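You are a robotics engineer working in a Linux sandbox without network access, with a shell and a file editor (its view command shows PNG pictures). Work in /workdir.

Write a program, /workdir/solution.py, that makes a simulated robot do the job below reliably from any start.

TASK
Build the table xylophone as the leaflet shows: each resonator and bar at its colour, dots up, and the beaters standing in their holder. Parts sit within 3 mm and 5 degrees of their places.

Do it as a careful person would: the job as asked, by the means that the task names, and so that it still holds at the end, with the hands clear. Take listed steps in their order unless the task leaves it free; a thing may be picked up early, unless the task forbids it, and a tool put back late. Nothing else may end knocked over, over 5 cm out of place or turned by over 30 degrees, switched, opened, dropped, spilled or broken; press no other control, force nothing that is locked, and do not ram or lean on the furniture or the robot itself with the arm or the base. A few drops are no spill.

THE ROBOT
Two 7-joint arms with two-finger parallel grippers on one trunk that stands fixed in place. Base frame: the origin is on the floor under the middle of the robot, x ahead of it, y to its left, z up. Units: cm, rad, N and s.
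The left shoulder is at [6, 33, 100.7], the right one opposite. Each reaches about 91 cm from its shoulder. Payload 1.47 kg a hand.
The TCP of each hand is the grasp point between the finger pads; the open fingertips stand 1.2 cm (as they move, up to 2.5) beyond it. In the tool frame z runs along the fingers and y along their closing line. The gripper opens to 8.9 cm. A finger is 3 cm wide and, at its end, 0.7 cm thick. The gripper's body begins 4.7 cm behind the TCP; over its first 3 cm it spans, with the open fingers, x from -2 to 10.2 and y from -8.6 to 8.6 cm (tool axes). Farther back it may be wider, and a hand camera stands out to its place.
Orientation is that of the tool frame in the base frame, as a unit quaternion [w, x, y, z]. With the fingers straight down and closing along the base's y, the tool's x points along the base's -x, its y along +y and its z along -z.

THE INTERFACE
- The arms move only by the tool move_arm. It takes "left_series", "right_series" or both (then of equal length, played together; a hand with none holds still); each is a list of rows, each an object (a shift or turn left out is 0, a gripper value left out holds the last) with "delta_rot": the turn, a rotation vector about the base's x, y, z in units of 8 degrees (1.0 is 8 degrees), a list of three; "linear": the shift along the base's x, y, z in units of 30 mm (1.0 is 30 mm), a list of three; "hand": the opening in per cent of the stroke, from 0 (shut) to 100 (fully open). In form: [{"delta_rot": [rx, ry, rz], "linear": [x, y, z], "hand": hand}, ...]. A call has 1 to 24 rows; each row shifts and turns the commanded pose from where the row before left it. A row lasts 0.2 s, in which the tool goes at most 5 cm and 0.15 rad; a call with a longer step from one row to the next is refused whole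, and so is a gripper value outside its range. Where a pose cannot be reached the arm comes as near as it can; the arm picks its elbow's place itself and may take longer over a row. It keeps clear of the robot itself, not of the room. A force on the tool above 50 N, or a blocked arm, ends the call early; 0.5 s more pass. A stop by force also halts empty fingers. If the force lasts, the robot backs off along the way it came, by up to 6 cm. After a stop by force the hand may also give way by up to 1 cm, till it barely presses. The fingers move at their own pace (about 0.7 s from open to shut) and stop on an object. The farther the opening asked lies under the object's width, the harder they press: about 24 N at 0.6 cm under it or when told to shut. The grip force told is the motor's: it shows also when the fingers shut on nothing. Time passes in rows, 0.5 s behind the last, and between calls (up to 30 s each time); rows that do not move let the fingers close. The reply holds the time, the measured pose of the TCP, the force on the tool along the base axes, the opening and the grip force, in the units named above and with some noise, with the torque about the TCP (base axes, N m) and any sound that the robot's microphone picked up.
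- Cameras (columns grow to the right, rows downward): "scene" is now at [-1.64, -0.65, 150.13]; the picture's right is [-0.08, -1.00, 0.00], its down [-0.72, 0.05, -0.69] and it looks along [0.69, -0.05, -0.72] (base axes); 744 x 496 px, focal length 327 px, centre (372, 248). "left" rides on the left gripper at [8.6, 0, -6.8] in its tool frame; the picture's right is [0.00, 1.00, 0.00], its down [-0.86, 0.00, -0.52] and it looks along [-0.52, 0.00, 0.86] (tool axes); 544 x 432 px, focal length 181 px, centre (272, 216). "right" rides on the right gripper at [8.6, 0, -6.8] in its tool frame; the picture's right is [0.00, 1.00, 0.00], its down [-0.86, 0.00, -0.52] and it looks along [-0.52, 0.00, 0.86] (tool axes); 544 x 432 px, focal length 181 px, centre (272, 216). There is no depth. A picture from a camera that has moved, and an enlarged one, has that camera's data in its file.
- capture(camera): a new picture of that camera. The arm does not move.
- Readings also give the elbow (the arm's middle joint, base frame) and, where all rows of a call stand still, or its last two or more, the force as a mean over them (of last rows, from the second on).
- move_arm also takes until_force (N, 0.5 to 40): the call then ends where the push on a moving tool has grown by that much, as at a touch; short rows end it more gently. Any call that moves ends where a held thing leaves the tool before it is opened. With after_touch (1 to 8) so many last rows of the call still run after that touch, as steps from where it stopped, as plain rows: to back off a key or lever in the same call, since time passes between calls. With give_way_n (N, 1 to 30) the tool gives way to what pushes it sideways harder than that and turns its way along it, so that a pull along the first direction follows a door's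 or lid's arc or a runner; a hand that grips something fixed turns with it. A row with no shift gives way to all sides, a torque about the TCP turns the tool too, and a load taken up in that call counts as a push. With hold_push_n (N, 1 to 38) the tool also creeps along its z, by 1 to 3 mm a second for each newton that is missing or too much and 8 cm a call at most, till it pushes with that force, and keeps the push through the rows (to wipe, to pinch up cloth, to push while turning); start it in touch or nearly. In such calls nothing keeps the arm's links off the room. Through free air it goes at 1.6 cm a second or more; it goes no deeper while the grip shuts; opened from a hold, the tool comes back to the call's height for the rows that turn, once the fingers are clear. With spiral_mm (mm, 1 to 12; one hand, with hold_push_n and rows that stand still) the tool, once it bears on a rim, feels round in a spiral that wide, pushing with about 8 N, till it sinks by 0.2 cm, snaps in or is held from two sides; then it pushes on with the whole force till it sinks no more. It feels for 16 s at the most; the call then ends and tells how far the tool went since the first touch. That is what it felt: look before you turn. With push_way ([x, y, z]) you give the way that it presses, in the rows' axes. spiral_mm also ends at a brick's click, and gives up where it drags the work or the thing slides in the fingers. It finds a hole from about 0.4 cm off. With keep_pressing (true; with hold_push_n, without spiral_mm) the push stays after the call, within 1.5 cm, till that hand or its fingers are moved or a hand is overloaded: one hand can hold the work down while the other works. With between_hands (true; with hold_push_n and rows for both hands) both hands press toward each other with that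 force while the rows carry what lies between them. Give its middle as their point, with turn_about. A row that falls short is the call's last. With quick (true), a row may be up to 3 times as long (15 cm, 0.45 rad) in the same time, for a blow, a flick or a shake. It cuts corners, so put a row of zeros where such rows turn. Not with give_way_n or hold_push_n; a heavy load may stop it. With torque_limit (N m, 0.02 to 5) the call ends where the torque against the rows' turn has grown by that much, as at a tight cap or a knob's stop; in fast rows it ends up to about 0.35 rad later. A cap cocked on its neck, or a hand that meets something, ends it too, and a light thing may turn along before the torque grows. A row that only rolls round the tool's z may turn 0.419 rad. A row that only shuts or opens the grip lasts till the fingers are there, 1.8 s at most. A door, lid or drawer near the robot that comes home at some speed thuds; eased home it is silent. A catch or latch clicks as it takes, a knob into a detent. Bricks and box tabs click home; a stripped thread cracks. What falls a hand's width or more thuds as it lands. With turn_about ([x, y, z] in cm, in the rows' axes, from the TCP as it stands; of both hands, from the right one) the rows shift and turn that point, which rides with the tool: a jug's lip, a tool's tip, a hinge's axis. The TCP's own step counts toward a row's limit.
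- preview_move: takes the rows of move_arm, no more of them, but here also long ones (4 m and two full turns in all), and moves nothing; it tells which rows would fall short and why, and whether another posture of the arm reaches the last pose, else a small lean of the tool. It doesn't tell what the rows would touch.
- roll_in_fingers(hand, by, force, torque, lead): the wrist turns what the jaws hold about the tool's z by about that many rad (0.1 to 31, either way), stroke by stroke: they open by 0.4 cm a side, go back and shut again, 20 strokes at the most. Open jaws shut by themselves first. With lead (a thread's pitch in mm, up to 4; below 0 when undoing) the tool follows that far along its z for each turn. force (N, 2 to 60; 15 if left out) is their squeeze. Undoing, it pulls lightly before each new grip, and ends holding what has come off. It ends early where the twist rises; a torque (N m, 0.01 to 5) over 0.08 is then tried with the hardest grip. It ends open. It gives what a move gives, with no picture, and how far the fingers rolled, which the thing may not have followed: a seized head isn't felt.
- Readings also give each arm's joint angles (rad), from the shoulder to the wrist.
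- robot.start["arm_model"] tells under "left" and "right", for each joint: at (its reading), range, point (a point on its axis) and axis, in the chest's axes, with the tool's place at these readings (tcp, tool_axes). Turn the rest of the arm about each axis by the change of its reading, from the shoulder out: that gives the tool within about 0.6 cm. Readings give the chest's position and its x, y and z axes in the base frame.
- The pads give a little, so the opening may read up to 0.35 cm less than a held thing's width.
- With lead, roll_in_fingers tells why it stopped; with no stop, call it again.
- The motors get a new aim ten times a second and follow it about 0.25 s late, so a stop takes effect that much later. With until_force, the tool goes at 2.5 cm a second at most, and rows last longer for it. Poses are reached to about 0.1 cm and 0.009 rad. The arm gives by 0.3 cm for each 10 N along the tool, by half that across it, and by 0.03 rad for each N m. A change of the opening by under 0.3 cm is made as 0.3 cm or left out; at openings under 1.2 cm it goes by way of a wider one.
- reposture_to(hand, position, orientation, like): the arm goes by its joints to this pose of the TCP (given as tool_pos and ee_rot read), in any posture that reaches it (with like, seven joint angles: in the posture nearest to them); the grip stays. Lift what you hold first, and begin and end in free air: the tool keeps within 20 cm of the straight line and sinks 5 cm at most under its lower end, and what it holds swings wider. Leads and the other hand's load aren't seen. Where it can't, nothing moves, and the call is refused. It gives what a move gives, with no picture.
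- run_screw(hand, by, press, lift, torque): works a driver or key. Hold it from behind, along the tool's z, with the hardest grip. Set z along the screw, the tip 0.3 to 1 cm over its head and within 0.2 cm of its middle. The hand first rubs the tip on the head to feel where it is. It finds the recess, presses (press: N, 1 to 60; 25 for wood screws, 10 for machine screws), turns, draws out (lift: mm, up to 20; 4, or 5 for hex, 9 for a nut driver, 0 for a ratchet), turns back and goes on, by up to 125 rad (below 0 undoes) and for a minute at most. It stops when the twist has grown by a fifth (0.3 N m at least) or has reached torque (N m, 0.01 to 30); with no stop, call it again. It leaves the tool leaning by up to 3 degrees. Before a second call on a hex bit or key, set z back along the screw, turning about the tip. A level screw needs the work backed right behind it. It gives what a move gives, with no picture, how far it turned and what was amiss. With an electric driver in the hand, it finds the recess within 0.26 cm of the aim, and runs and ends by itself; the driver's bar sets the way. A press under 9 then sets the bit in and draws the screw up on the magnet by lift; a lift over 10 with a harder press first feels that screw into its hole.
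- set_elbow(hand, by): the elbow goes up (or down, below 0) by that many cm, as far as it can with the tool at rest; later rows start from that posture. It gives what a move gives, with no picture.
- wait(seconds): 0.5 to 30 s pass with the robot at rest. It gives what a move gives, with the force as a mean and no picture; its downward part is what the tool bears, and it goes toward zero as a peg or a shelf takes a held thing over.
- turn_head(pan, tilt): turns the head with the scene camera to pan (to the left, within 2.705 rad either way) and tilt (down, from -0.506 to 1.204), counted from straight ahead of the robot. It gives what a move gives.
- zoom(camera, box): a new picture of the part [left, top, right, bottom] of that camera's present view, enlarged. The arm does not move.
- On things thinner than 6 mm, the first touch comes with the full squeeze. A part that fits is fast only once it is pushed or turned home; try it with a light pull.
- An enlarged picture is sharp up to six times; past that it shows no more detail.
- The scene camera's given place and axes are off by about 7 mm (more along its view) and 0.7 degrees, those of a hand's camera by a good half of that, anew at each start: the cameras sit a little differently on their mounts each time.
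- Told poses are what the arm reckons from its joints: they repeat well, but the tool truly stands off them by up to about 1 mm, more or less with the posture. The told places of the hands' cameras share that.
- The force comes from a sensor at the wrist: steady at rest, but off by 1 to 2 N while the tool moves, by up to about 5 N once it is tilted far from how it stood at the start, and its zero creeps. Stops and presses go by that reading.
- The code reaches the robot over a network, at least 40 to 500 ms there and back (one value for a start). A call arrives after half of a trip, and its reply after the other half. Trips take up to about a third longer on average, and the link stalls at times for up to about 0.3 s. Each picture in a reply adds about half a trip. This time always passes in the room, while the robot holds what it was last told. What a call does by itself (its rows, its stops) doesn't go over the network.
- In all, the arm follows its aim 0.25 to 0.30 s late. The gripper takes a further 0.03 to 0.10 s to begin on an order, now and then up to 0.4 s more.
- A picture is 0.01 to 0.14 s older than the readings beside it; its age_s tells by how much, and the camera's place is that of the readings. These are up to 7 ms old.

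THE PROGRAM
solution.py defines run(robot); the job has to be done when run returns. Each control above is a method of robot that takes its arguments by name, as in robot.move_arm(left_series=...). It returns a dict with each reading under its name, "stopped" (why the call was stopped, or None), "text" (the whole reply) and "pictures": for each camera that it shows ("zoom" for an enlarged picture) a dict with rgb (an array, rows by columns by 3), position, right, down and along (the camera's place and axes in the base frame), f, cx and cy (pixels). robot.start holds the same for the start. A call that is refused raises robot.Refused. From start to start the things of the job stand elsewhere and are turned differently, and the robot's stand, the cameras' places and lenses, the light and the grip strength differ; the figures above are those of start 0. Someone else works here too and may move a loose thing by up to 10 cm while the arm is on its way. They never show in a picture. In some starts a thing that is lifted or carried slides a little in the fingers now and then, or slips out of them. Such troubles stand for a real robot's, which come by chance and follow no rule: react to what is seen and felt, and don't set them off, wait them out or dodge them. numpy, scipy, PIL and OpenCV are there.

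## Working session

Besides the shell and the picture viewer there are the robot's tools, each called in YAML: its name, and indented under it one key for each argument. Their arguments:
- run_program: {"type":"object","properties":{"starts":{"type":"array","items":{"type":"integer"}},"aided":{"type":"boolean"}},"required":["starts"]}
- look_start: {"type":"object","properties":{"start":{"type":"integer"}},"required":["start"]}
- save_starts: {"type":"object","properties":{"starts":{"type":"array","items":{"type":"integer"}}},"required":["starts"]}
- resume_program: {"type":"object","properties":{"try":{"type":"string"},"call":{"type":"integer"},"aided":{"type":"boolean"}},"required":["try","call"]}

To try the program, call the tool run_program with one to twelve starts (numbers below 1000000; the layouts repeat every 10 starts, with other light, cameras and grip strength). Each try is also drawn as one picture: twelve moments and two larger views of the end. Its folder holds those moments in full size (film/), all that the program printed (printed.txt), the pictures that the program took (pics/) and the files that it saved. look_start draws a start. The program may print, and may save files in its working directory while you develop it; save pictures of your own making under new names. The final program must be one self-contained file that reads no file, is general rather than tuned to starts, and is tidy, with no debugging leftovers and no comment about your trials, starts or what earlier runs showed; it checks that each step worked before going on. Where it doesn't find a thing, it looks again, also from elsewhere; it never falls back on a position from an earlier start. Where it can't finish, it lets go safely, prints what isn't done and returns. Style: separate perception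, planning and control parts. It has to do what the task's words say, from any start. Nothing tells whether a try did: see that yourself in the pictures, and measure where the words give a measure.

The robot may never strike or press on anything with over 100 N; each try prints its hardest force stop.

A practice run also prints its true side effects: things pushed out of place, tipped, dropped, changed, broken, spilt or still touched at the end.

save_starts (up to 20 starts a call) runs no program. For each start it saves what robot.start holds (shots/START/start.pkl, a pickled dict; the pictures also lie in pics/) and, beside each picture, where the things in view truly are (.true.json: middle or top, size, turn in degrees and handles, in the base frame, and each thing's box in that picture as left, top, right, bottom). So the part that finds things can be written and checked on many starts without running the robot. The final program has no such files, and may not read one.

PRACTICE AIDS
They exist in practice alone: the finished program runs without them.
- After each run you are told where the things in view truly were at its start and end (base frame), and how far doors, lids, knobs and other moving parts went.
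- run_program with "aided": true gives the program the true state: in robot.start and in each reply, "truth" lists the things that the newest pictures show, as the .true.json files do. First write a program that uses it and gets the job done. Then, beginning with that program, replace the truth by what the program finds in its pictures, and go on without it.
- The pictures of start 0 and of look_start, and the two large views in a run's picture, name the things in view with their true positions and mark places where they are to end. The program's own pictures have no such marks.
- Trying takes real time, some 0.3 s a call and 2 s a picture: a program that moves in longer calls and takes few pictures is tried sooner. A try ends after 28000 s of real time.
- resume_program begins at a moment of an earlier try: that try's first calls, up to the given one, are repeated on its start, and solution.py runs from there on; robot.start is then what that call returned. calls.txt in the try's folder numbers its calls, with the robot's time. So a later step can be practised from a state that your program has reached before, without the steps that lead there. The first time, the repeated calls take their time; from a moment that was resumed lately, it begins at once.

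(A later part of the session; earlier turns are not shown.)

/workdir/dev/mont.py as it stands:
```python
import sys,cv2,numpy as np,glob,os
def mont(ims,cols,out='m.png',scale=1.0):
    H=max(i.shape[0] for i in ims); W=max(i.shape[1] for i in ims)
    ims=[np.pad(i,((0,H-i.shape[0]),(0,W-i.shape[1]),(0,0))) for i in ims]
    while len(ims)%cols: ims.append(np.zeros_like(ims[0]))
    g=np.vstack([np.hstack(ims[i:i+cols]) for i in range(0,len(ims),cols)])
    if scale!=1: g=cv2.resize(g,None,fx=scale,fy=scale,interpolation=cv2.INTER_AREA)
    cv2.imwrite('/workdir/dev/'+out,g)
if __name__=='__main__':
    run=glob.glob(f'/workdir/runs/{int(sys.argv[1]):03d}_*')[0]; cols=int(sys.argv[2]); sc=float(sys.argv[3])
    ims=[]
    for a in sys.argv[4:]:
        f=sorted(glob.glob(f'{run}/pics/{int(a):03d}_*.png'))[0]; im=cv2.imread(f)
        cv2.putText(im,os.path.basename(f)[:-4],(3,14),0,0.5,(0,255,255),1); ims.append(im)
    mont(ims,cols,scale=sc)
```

run_program:
  starts: [180,181,182,183,184,185,186,187,188,189]

```text
start 180: the program ran to its end; ended at 1001 s after 531 calls; force stops 0; side effects: none; picture: runs/050_start180/film.png
truly, at the start (base frame, cm): xylophone frame middle [81.9, 0.4, 79.4], turned -91.0 degrees; pin rail middle [53.0, -5.2, 76.0], turned -92.0 degrees; pin rail middle [60.4, 3.5, 76.0], turned -87.0 degrees; red resonator middle [58.8, -32.7, 78.1], turned 87.0 degrees; red dot bar middle [77.4, 26.3, 74.7], turned -92.0 degrees; orange resonator middle [55.8, 32.2, 77.6], turned 85.0 degrees; orange dot bar middle [73.3, -38.4, 74.7], turned -93.0 degrees; yellow resonator middle [56.7, -43.7, 77.2], turned 75.0 degrees; yellow dot bar middle [73.2, 39.3, 74.7], turned -90.0 degrees; green resonator middle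 [69.9, 52.3, 77.1], turned 105.0 degrees; green dot bar middle [73.6, -25.9, 74.7], turned -95.0 degrees; teal resonator middle [60.0, -24.2, 76.7], turned 120.0 degrees; teal dot bar middle [76.2, -46.1, 74.7], turned -104.0 degrees; blue resonator middle [60.7, 40.1, 76.4], turned 91.0 degrees; blue dot bar middle [72.4, 34.0, 74.7], turned -94.0 degrees; purple resonator middle [53.5, -32.7, 76.2], turned 93.0 degrees
truly, at the end (base frame, cm): xylophone frame middle [81.9, 0.4, 79.4], turned -91.0 degrees; pin rail middle [86.7, 2.0, 85.4], turned -94.0 degrees; pin rail middle [77.2, 2.2, 85.4], turned -88.0 degrees; red resonator middle [82.2, 16.9, 80.7], turned 113.0 degrees; red dot bar middle [82.3, 16.9, 86.2], turned -91.0 degrees; orange resonator middle [82.2, 12.7, 81.2], turned 79.0 degrees; orange dot bar middle [82.2, 12.7, 86.2], turned -91.0 degrees; yellow resonator middle [82.1, 8.4, 81.6], turned 113.0 degrees; yellow dot bar middle [82.1, 8.4, 86.2], turned -92.0 degrees; green resonator middle [82.1, 4.3, 81.7], turned 64.0 degrees; green dot bar middle [82.1, 4.3, 86.2], turned -91.0 degrees; teal resonator middle [81.9, 0.1, 82.1], turned 129.0 degrees; teal dot bar middle [81.9, 0.1, 86.2], turned -91.0 degrees; blue resonator middle [81.9, -4.2, 82.4], turned 70.0 degrees; blue dot bar middle [81.9, -4.2, 86.2], turned -91.0 degrees; purple resonator middle [81.7, -8.2, 82.6], turned 114.0 degrees
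The xylophone is built.

start 181: the program ran to its end; ended at 948 s after 540 calls; force stops 0; side effects: none; picture: runs/050_start181/film.png
truly, at the start (base frame, cm): xylophone frame middle [82.3, 0.8, 79.4], turned -92.0 degrees; pin rail middle [54.9, 1.2, 76.0], turned -88.0 degrees; pin rail middle [59.8, -0.3, 76.0], turned -93.0 degrees; red resonator middle [59.1, -32.1, 78.1], turned 69.0 degrees; red dot bar middle [74.0, 26.7, 74.7], turned -91.0 degrees; orange resonator middle [55.2, 31.7, 77.6], turned 94.0 degrees; orange dot bar middle [74.2, -38.2, 74.7], turned -98.0 degrees; yellow resonator middle [53.8, -44.4, 77.2], turned 98.0 degrees; yellow dot bar middle [75.9, 38.4, 74.7], turned -96.0 degrees; green resonator middle [58.2, 46.2, 77.1], turned 126.0 degrees; green dot bar middle [79.3, -25.8, 74.7], turned -94.0 degrees; teal resonator middle [65.1, -26.8, 76.7], turned 73.0 degrees; teal dot bar middle [76.4, -49.0, 74.7], turned -63.0 degrees; blue resonator middle [62.1, 33.8, 76.4], turned 55.0 degrees; blue dot bar middle [76.1, 32.0, 74.7], turned -90.0 degrees; purple resonator middle [57.0, -38.5, 76.2], turned 109.0 degrees
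truly, at the end (base frame, cm): xylophone frame middle [82.3, 0.8, 79.4], turned -92.0 degrees; pin rail middle [87.1, 2.5, 85.4], turned -96.0 degrees; pin rail middle [77.6, 2.9, 85.4], turned -89.0 degrees; red resonator middle [83.0, 17.4, 80.7], turned 85.0 degrees; red dot bar middle [83.0, 17.4, 86.2], turned -93.0 degrees; orange resonator middle [82.8, 13.1, 81.2], turned 86.0 degrees; orange dot bar middle [82.9, 13.3, 86.2], turned -92.0 degrees; yellow resonator middle [82.6, 8.9, 81.6], turned 137.0 degrees; yellow dot bar middle [82.6, 9.0, 86.2], turned -92.0 degrees; green resonator middle [82.5, 4.7, 81.7], turned 76.0 degrees; green dot bar middle [82.5, 4.8, 86.2], turned -92.0 degrees; teal resonator middle [82.3, 0.6, 82.1], turned 96.0 degrees; teal dot bar middle [82.3, 0.7, 86.2], turned -93.0 degrees; blue resonator middle [82.0, -3.6, 82.4], turned 24.0 degrees; blue dot bar middle [82.1, -3.6, 86.2], turned -92.0 degrees; purple resonator middle [81.8, -7.7, 82.6], turned 142.0 degrees
Trying again: things aren't where they were.
The xylophone is built.

start 182: the program ran to its end; ended at 1019 s after 582 calls; force stops 0; side effects: none; picture: runs/050_start182/film.png
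truly, at the start (base frame, cm): xylophone frame middle [77.9, 1.1, 79.4], turned -93.0 degrees; pin rail middle [51.8, -0.8, 76.0], turned -91.0 degrees; pin rail middle [60.6, 1.9, 76.0], turned -92.0 degrees; red resonator middle [57.0, -31.4, 78.1], turned 95.0 degrees; red dot bar middle [73.2, 26.9, 74.7], turned -91.0 degrees; orange resonator middle [54.2, 32.3, 77.6], turned 88.0 degrees; orange dot bar middle [74.2, -39.2, 74.7], turned -92.0 degrees; yellow resonator middle [55.2, -46.2, 77.2], turned 82.0 degrees; yellow dot bar middle [76.0, 38.5, 74.7], turned -86.0 degrees; green resonator middle [54.3, 46.0, 77.1], turned 54.0 degrees; green dot bar middle [75.8, -26.2, 74.7], turned -89.0 degrees; teal resonator middle [57.4, -19.9, 76.7], turned 94.0 degrees; teal dot bar middle [78.0, -49.0, 74.7], turned -121.0 degrees; blue resonator middle [60.9, 37.4, 76.4], turned 93.0 degrees; blue dot bar middle [76.7, 32.5, 74.7], turned -87.0 degrees; purple resonator middle [59.0, -38.6, 76.2], turned 76.0 degrees
truly, at the end (base frame, cm): xylophone frame middle [77.9, 1.1, 79.4], turned -93.0 degrees; pin rail middle [73.3, 3.3, 85.4], turned -90.0 degrees; pin rail middle [82.7, 2.7, 85.4], turned -96.0 degrees; red resonator middle [78.9, 17.6, 80.7], turned 114.0 degrees; red dot bar middle [78.9, 17.7, 86.2], turned -93.0 degrees; orange resonator middle [78.6, 13.4, 81.2], turned 87.0 degrees; orange dot bar middle [78.7, 13.5, 86.2], turned -94.0 degrees; yellow resonator middle [78.5, 9.3, 81.6], turned 114.0 degrees; yellow dot bar middle [78.4, 9.4, 86.2], turned -93.0 degrees; green resonator middle [78.2, 5.1, 81.7], turned 19.0 degrees; green dot bar middle [78.2, 5.1, 86.2], turned -93.0 degrees; teal resonator middle [78.0, 0.9,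 82.1], turned 102.0 degrees; teal dot bar middle [77.9, 0.8, 86.2], turned -93.0 degrees; blue resonator middle [77.7, -3.3, 82.4], turned 53.0 degrees; blue dot bar middle [77.6, -3.2, 86.2], turned -93.0 degrees; purple dot bar middle [77.5, -7.5, 86.2], turned -93.0 degrees
Trying again: the fingers met something beside the beater 2.
Trying again: the right arm didn't get through: stopped in row 4 (right hand): the held thing left the tool; the commanded pose is now the measured one.
Trying again: the right arm didn't get through: stopped in row 5 (right hand): the held thing left the tool; the commanded pose is now the measured one.
The xylophone is built.

start 183: the program ran to its end; ended at 852 s after 521 calls; force stops 0; side effects: none; picture: runs/050_start183/film.png
truly, at the start (base frame, cm): xylophone frame middle [78.9, -0.8, 79.4], turned -85.0 degrees; pin rail middle [56.2, 0.0, 76.0], turned -89.0 degrees; pin rail middle [60.4, 0.0, 76.0], turned -88.0 degrees; red resonator middle [57.8, -32.7, 78.1], turned 76.0 degrees; red dot bar middle [73.1, 26.6, 74.7], turned -94.0 degrees; orange resonator middle [67.0, 33.4, 77.6], turned 94.0 degrees; orange dot bar middle [77.6, -38.9, 74.7], turned -91.0 degrees; yellow resonator middle [60.1, -48.2, 77.2], turned 114.0 degrees; yellow dot bar middle [72.7, 38.3, 74.7], turned -90.0 degrees; green resonator middle [53.2, 36.8, 77.1], turned 102.0 degrees; green dot bar middle [75.0, -26.4, 74.7], turned -86.0 degrees; teal resonator middle [61.3, -26.3, 76.7], turned 101.0 degrees; teal dot bar middle [75.9, -45.0, 74.7], turned -96.0 degrees; blue resonator middle [57.7, 42.7, 76.4], turned 73.0 degrees; blue dot bar middle [83.5, 33.0, 74.7], turned -89.0 degrees; purple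 resonator middle [61.8, -39.7, 76.2], turned 61.0 degrees
truly, at the end (base frame, cm): xylophone frame middle [78.9, -0.8, 79.4], turned -85.0 degrees; pin rail middle [74.0, 0.5, 85.4], turned -82.0 degrees; pin rail middle [83.5, 1.4, 85.4], turned -88.0 degrees; red resonator middle [77.6, 15.7, 80.7], turned 92.0 degrees; red dot bar middle [77.4, 15.7, 86.2], turned -85.0 degrees; orange resonator middle [77.7, 11.5, 81.2], turned 65.0 degrees; orange dot bar middle [77.9, 11.4, 86.2], turned -85.0 degrees; yellow dot bar middle [78.2, 7.3, 86.2], turned -85.0 degrees; green resonator middle [78.5, 3.0, 81.7], turned 75.0 degrees; green dot bar middle [78.5, 3.2, 86.2], turned -85.0 degrees; teal resonator middle [79.0, -1.0, 82.1], turned 130.0 degrees; teal dot bar middle [79.0, -1.2, 86.2], turned -85.0 degrees; blue resonator middle [79.4, -5.3, 82.4], turned 38.0 degrees; blue dot bar middle [79.4, -5.4, 86.2], turned -85.0 degrees; purple resonator middle [79.7, -9.5, 82.6], turned 91.0 degrees; purple dot bar middle [79.6, -9.5, 86.2], turned -85.0 degrees
The xylophone is built.

start 184: the program ran to its end; ended at 997 s after 615 calls; force stops 0; side effects: none; picture: runs/050_start184/film.png
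truly, at the start (base frame, cm): xylophone frame middle [83.5, 0.2, 79.4], turned -91.0 degrees; pin rail middle [54.2, -10.5, 76.0], turned -89.0 degrees; pin rail middle [60.0, 0.9, 76.0], turned -86.0 degrees; red resonator middle [57.8, -32.8, 78.1], turned 89.0 degrees; red dot bar middle [75.0, 25.9, 74.7], turned -92.0 degrees; orange resonator middle [52.7, 26.6, 77.6], turned 96.0 degrees; orange dot bar middle [73.2, -39.0, 74.7], turned -87.0 degrees; yellow resonator middle [53.4, -45.1, 77.2], turned 85.0 degrees; yellow dot bar middle [79.2, 39.1, 74.7], turned -90.0 degrees; green resonator middle [53.0, 41.0, 77.1], turned 95.0 degrees; green dot bar middle [73.2, -26.5, 74.7], turned -93.0 degrees; teal resonator middle [59.6, -22.0, 76.7], turned 102.0 degrees; teal dot bar middle [70.7, -47.4, 74.7], turned -75.0 degrees; blue resonator middle [60.4, 33.9, 76.4], turned 74.0 degrees; blue dot bar middle [73.1, 31.4, 74.7], turned -92.0 degrees; purple resonator middle [58.7, -42.3, 76.2], turned 83.0 degrees
truly, at the end (base frame, cm): xylophone frame middle [83.5, 0.2, 79.4], turned -91.0 degrees; pin rail middle [88.2, 1.9, 85.4], turned -94.0 degrees; pin rail middle [78.7, 2.1, 85.4], turned -88.0 degrees; red resonator middle [83.9, 16.8, 80.7], turned 121.0 degrees; red dot bar middle [83.8, 16.8, 86.2], turned -91.0 degrees; orange resonator middle [83.7, 12.5, 81.2], turned 80.0 degrees; orange dot bar middle [83.6, 12.6, 86.2], turned -91.0 degrees; yellow resonator middle [83.7, 8.4, 81.6], turned 133.0 degrees; yellow dot bar middle [83.5, 8.2, 86.2], turned -91.0 degrees; green resonator middle [83.5, 4.1, 81.7], turned 54.0 degrees; green dot bar middle [83.5, 4.2, 86.2], turned -91.0 degrees; teal resonator middle [83.5, -0.1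, 82.1], turned 110.0 degrees; teal dot bar middle [83.4, 0.0, 86.2], turned -91.0 degrees; blue resonator middle [83.3, -4.4, 82.4], turned 50.0 degrees; blue dot bar middle [83.3, -4.2, 86.2], turned -92.0 degrees; purple resonator middle [83.2, -8.4, 82.6], turned 117.0 degrees
The xylophone is built.

start 185: the program ran to its end; ended at 945 s after 515 calls; force stops 0; side effects: none; picture: runs/050_start185/film.png
truly, at the start (base frame, cm): xylophone frame middle [77.4, -0.8, 79.4], turned -90.0 degrees; pin rail middle [55.1, -0.6, 76.0], turned -87.0 degrees; pin rail middle [61.6, 0.5, 76.0], turned -90.0 degrees; red resonator middle [53.3, -28.4, 78.1], turned 100.0 degrees; red dot bar middle [78.0, 26.3, 74.7], turned -94.0 degrees; orange resonator middle [62.2, 31.6, 77.6], turned 84.0 degrees; orange dot bar middle [77.4, -37.1, 74.7], turned -91.0 degrees; yellow resonator middle [58.5, -48.9, 77.2], turned 89.0 degrees; yellow dot bar middle [82.0, 38.3, 74.7], turned -97.0 degrees; green resonator middle [57.0, 49.1, 77.1], turned 63.0 degrees; green dot bar middle [74.4, -25.9, 74.7], turned -88.0 degrees; teal resonator middle [63.0, -32.6, 76.7], turned 114.0 degrees; teal dot bar middle [73.4, -47.0, 74.7], turned -102.0 degrees; blue resonator middle [53.0, 29.6, 76.4], turned 85.0 degrees; blue dot bar middle [77.4, 32.0, 74.7], turned -90.0 degrees; purple resonator middle [56.0, -38.2, 76.2], turned 90.0 degrees
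truly, at the end (base frame, cm): xylophone frame middle [77.4, -0.8, 79.4], turned -90.0 degrees; pin rail middle [82.1, 1.0, 85.4], turned -93.0 degrees; pin rail middle [72.6, 1.1, 85.4], turned -87.0 degrees; red resonator middle [77.3, 15.7, 80.7], turned 123.0 degrees; red dot bar middle [77.3, 15.8, 86.2], turned -90.0 degrees; orange resonator middle [77.4, 11.4, 81.2], turned 65.0 degrees; orange dot bar middle [77.4, 11.7, 86.2], turned -90.0 degrees; yellow resonator middle [77.3, 7.4, 81.6], turned 147.0 degrees; yellow dot bar middle [77.4, 7.5, 86.2], turned -90.0 degrees; green resonator middle [77.5, 3.2, 81.7], turned 17.0 degrees; green dot bar middle [77.4, 3.2, 86.2], turned -90.0 degrees; teal resonator middle [77.3, -1.1, 82.1], turned 169.0 degrees; teal dot bar middle [77.4, -0.9, 86.2], turned -90.0 degrees; blue resonator middle [77.4, -5.2, 82.4], turned 80.0 degrees; blue dot bar middle [77.4, -5.1, 86.2], turned -90.0 degrees; purple resonator middle [77.4, -9.4, 82.6], turned 123.0 degrees
The xylophone is built.

start 186: the program ran to its end; ended at 905 s after 509 calls; force stops 0; side effects: none; picture: runs/050_start186/film.png
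truly, at the start (base frame, cm): xylophone frame middle [78.8, -0.6, 79.4], turned -88.0 degrees; pin rail middle [56.4, 2.7, 76.0], turned -89.0 degrees; pin rail middle [61.3, -0.1, 76.0], turned -91.0 degrees; red resonator middle [56.9, -31.1, 78.1], turned 91.0 degrees; red dot bar middle [75.8, 27.1, 74.7], turned -88.0 degrees; orange resonator middle [60.2, 31.4, 77.6], turned 93.0 degrees; orange dot bar middle [76.6, -38.6, 74.7], turned -90.0 degrees; yellow resonator middle [71.1, -53.0, 77.2], turned 75.0 degrees; yellow dot bar middle [75.8, 38.1, 74.7], turned -82.0 degrees; green resonator middle [58.8, 44.5, 77.1], turned 100.0 degrees; green dot bar middle [78.0, -26.4, 74.7], turned -93.0 degrees; teal resonator middle [56.2, -20.4, 76.7], turned 108.0 degrees; teal dot bar middle [77.8, -44.7, 74.7], turned -84.0 degrees; blue resonator middle [61.3, 39.1, 76.4], turned 85.0 degrees; blue dot bar middle [75.0, 32.1, 74.7], turned -90.0 degrees; purple resonator middle [65.1, -45.1, 76.2], turned 78.0 degrees
truly, at the end (base frame, cm): xylophone frame middle [78.8, -0.6, 79.4], turned -88.0 degrees; pin rail middle [74.0, 1.1, 85.4], turned -85.0 degrees; pin rail middle [83.5, 1.4, 85.4], turned -91.0 degrees; red resonator middle [78.3, 15.9, 80.7], turned 118.0 degrees; red dot bar middle [78.2, 16.1, 86.2], turned -88.0 degrees; orange resonator middle [78.5, 11.7, 81.2], turned 67.0 degrees; orange dot bar middle [78.4, 11.7, 86.2], turned -88.0 degrees; yellow resonator middle [78.5, 7.6, 81.6], turned 121.0 degrees; yellow dot bar middle [78.5, 7.6, 86.2], turned -88.0 degrees; green resonator middle [78.6, 3.4, 81.7], turned 63.0 degrees; green dot bar middle [78.7, 3.3, 86.2], turned -88.0 degrees; teal resonator middle [78.8, -0.8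, 82.1], turned 127.0 degrees; teal dot bar middle [78.8, -0.9, 86.2], turned -88.0 degrees; blue resonator middle [78.8, -5.0, 82.4], turned 55.0 degrees; blue dot bar middle [79.0, -4.9, 86.2], turned -88.0 degrees; purple resonator middle [79.1, -9.2, 82.6], turned 114.0 degrees
The xylophone is built.

start 187: the program ran to its end; ended at 1043 s after 555 calls; force stops 0; side effects: none; picture: runs/050_start187/film.png
truly, at the start (base frame, cm): xylophone frame middle [78.7, 1.0, 79.4], turned -90.0 degrees; pin rail middle [52.2, -3.0, 76.0], turned -89.0 degrees; pin rail middle [58.3, -0.3, 76.0], turned -94.0 degrees; red resonator middle [58.2, -32.8, 78.1], turned 84.0 degrees; red dot bar middle [74.6, 26.3, 74.7], turned -92.0 degrees; orange resonator middle [55.6, 33.0, 77.6], turned 81.0 degrees; orange dot bar middle [77.3, -38.5, 74.7], turned -96.0 degrees; yellow resonator middle [54.7, -44.7, 77.2], turned 96.0 degrees; yellow dot bar middle [71.6, 38.4, 74.7], turned -99.0 degrees; green resonator middle [57.0, 45.4, 77.1], turned 65.0 degrees; green dot bar middle [73.2, -25.8, 74.7], turned -87.0 degrees; teal resonator middle [60.6, -25.0, 76.7], turned 83.0 degrees; teal dot bar middle [74.3, -49.0, 74.7], turned -82.0 degrees; blue resonator middle [58.1, 39.0, 76.4], turned 115.0 degrees; blue dot bar middle [75.0, 32.1, 74.7], turned -90.0 degrees; purple resonator middle [64.1, -39.4, 76.2], turned 87.0 degrees
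truly, at the end (base frame, cm): xylophone frame middle [78.7, 1.0, 79.4], turned -90.0 degrees; pin rail middle [83.5, 2.8, 85.4], turned -93.0 degrees; pin rail middle [73.9, 2.8, 85.4], turned -87.0 degrees; red resonator middle [78.7, 17.6, 80.7], turned 107.0 degrees; red dot bar middle [78.7, 17.6, 86.2], turned -90.0 degrees; orange resonator middle [78.7, 13.3, 81.2], turned 65.0 degrees; orange dot bar middle [78.6, 13.4, 86.2], turned -90.0 degrees; yellow resonator middle [78.7, 9.2, 81.6], turned 143.0 degrees; yellow dot bar middle [78.7, 9.1, 86.2], turned -90.0 degrees; green resonator middle [78.7, 4.9, 81.7], turned 22.0 degrees; green dot bar middle [78.7, 4.9, 86.2], turned -90.0 degrees; teal resonator middle [78.6, 0.7, 82.1], turned 89.0 degrees; teal dot bar middle [78.6, 0.7, 86.2], turned -90.0 degrees; blue resonator middle [78.6, -3.6, 82.4], turned 68.0 degrees; blue dot bar middle [78.7, -3.4, 86.2], turned -90.0 degrees; purple resonator middle [78.6, -7.7, 82.6], turned 117.0 degrees
Trying again: the left arm didn't get through: stopped in row 14 (left hand): the held thing left the tool; the commanded pose is now the measured one.
Trying again: the right arm didn't get through: stopped in row 4 (right hand): the held thing left the tool; the commanded pose is now the measured one.
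The xylophone is built.

start 188: the program ran to its end; ended at 872 s after 503 calls; force stops 0; side effects: none; picture: runs/050_start188/film.png
truly, at the start (base frame, cm): xylophone frame middle [78.0, -1.1, 79.4], turned -89.0 degrees; pin rail middle [54.9, 1.4, 76.0], turned -92.0 degrees; pin rail middle [60.0, -0.5, 76.0], turned -91.0 degrees; red resonator middle [56.2, -31.4, 78.1], turned 79.0 degrees; red dot bar middle [73.1, 27.0, 74.7], turned -92.0 degrees; orange resonator middle [61.4, 33.0, 77.6], turned 81.0 degrees; orange dot bar middle [72.9, -37.9, 74.7], turned -96.0 degrees; yellow resonator middle [66.4, -44.3, 77.2], turned 70.0 degrees; yellow dot bar middle [75.1, 38.2, 74.7], turned -89.0 degrees; green resonator middle [55.0, 45.6, 77.1], turned 92.0 degrees; green dot bar middle [70.7, -26.6, 74.7], turned -88.0 degrees; teal resonator middle [53.4, -23.9, 76.7], turned 82.0 degrees; teal dot bar middle [82.1, -48.4, 74.7], turned -92.0 degrees; blue resonator middle [53.5, 34.7, 76.4], turned 102.0 degrees; blue dot bar middle [75.0, 32.1, 74.7], turned -90.0 degrees; purple resonator middle [57.5, -43.3, 76.2], turned 113.0 degrees
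truly, at the end (base frame, cm): xylophone frame middle [78.0, -1.1, 79.4], turned -89.0 degrees; pin rail middle [82.7, 0.9, 85.4], turned -92.0 degrees; pin rail middle [73.2, 0.7, 85.4], turned -86.0 degrees; red resonator middle [77.5, 15.5, 80.7], turned 94.0 degrees; red dot bar middle [77.7, 15.5, 86.2], turned -89.0 degrees; orange resonator middle [77.7, 11.2, 81.2], turned 50.0 degrees; orange dot bar middle [77.7, 11.3, 86.2], turned -88.0 degrees; yellow resonator middle [77.7, 7.0, 81.6], turned 113.0 degrees; yellow dot bar middle [77.8, 7.1, 86.2], turned -88.0 degrees; green resonator middle [77.9, 2.8, 81.7], turned 42.0 degrees; green dot bar middle [78.0, 2.9, 86.2], turned -88.0 degrees; teal dot bar middle [78.1, -1.2, 86.2], turned -88.0 degrees; blue resonator middle [78.1, -5.7, 82.4], turned 98.0 degrees; blue dot bar middle [78.1, -5.6, 86.2], turned -88.0 degrees; purple resonator middle [78.2, -9.7, 82.6], turned 143.0 degrees; purple dot bar middle [78.2, -9.8, 86.2], turned -88.0 degrees
The xylophone is built.

start 189: the program ran to its end; ended at 1096 s after 531 calls; force stops 0; side effects: none; picture: runs/050_start189/film.png
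truly, at the start (base frame, cm): xylophone frame middle [82.7, 0.5, 79.4], turned -80.0 degrees; pin rail middle [53.9, 0.5, 76.0], turned -83.0 degrees; pin rail middle [60.4, -3.9, 76.0], turned -91.0 degrees; red resonator middle [56.9, -31.4, 78.1], turned 105.0 degrees; red dot bar middle [75.0, 25.9, 74.7], turned -90.0 degrees; orange resonator middle [56.5, 33.0, 77.6], turned 82.0 degrees; orange dot bar middle [74.2, -38.6, 74.7], turned -85.0 degrees; yellow resonator middle [54.2, -44.8, 77.2], turned 79.0 degrees; yellow dot bar middle [76.0, 38.2, 74.7], turned -93.0 degrees; green resonator middle [63.0, 31.0, 77.1], turned 91.0 degrees; green dot bar middle [73.7, -26.1, 74.7], turned -84.0 degrees; teal resonator middle [54.5, -22.7, 76.7], turned 70.0 degrees; teal dot bar middle [73.6, -48.2, 74.7], turned -82.0 degrees; blue resonator middle [53.3, 39.3, 76.4], turned 93.0 degrees; blue dot bar middle [75.9, 32.0, 74.7], turned -86.0 degrees; purple resonator middle [53.5, -37.8, 76.2], turned 115.0 degrees
truly, at the end (base frame, cm): xylophone frame middle [82.7, 0.5, 79.4], turned -80.0 degrees; pin rail middle [87.1, 3.1, 85.4], turned -83.0 degrees; pin rail middle [77.7, 1.5, 85.4], turned -77.0 degrees; red resonator middle [79.8, 16.6, 80.7], turned 130.0 degrees; red dot bar middle [79.8, 16.9, 86.2], turned -80.0 degrees; orange dot bar middle [80.5, 12.6, 86.2], turned -80.0 degrees; yellow dot bar middle [81.3, 8.5, 86.2], turned -80.0 degrees; green resonator middle [82.1, 4.3, 81.7], turned 65.0 degrees; green dot bar middle [82.0, 4.4, 86.2], turned -80.0 degrees; teal resonator middle [82.8, 0.1, 82.1], turned 77.0 degrees; teal dot bar middle [82.8, 0.3, 86.2], turned -81.0 degrees; blue resonator middle [83.5, -3.9, 82.4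], turned 60.0 degrees; blue dot bar middle [83.5, -4.0, 86.2], turned -80.0 degrees; purple resonator middle [84.2, -8.1, 82.6], turned 153.0 degrees; purple dot bar middle [84.2, -8.0, 86.2], turned -80.0 degrees; pink resonator middle [84.9, -12.3, 82.8], turned 63.0 degrees
The xylophone is built.
```

```bash
cd /workdir/dev; cat ends.py; ls ../runs/050_start180 ../runs/050_start180/film; ls ../runs/050_start180/pics | tail -8
```

```text
# last scene close-ups of runs, cropped about the frame
import glob,sys,cv2,json,numpy as np
from mont import mont
ims=[]
for d in sorted(sum([glob.glob(f'/workdir/runs/{r}*') for r in sys.argv[2:]],[])):
    f=sorted(glob.glob(f'{d}/pics/*zoom*.png'),key=lambda p:int(p.split('/')[-1].split('_')[0]))[-1]
    im=cv2.imread(f); h,w=im.shape[:2]; im=im[int(h*.08):int(h*.78),int(w*.24):int(w*.80)].copy()
    im=cv2.resize(im,None,fx=float(sys.argv[1]),fy=float(sys.argv[1]),interpolation=cv2.INTER_CUBIC)
    cv2.putText(im,d.split('/')[-1],(3,14),0,0.5,(0,0,255),1); ims.append(im)
mont(ims,3 if len(ims)<7 else 4)
../runs/050_start180:
calls.txt
film
film.png
pics
printed.txt
solution.py

../runs/050_start180/film:
00_0s.png
01_33s.png
02_79s.png
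03_114s.png
04_166s.png
05_257s.png
06_359s.png
07_557s.png
08_653s.png
09_770s.png
10_942s.png
11_1001s.png
577_right.json
577_right.png
580_right.json
580_right.png
585_scene.json
585_scene.png
586_zoom.json
586_zoom.png
```

View /workdir/runs/050_start182/film.png

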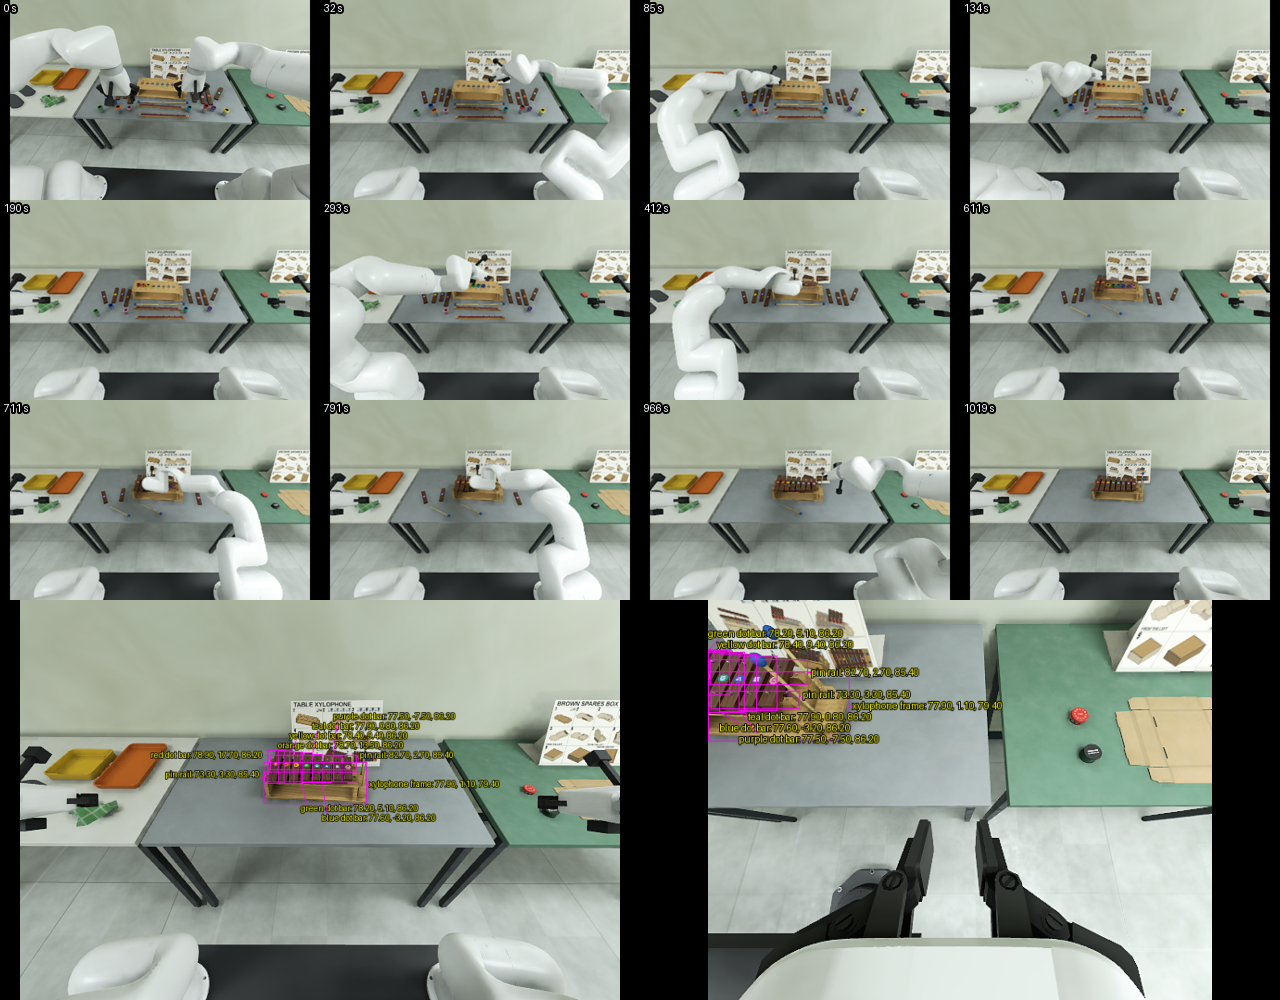

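```bash
cd /workdir/dev; cat > ends2.py <<'E'
import glob,sys,cv2,numpy as np
from mont import mont
ims=[]
for d in sorted(sum([glob.glob(f'/workdir/runs/{r}*') for r in sys.argv[2:]],[])):
    f=sorted(glob.glob(f'{d}/pics/*zoom*.png'),key=lambda p:int(p.split('/')[-1].split('_')[0]))[-1]
    im=cv2.imread(f); h,w=im.shape[:2]; im=im[int(h*.08):int(h*.80),int(w*.2):int(w*.88)].copy()
    im=cv2.resize(im,None,fx=float(sys.argv[1]),fy=float(sys.argv[1]),interpolation=cv2.INTER_CUBIC)
    cv2.putText(im,d.split('/')[-1],(3,14),0,0.5,(0,0,255),1); ims.append(im)
mont(ims,3)
E
python3 ends2.py 1.1 050
```

```text
(no output)
```

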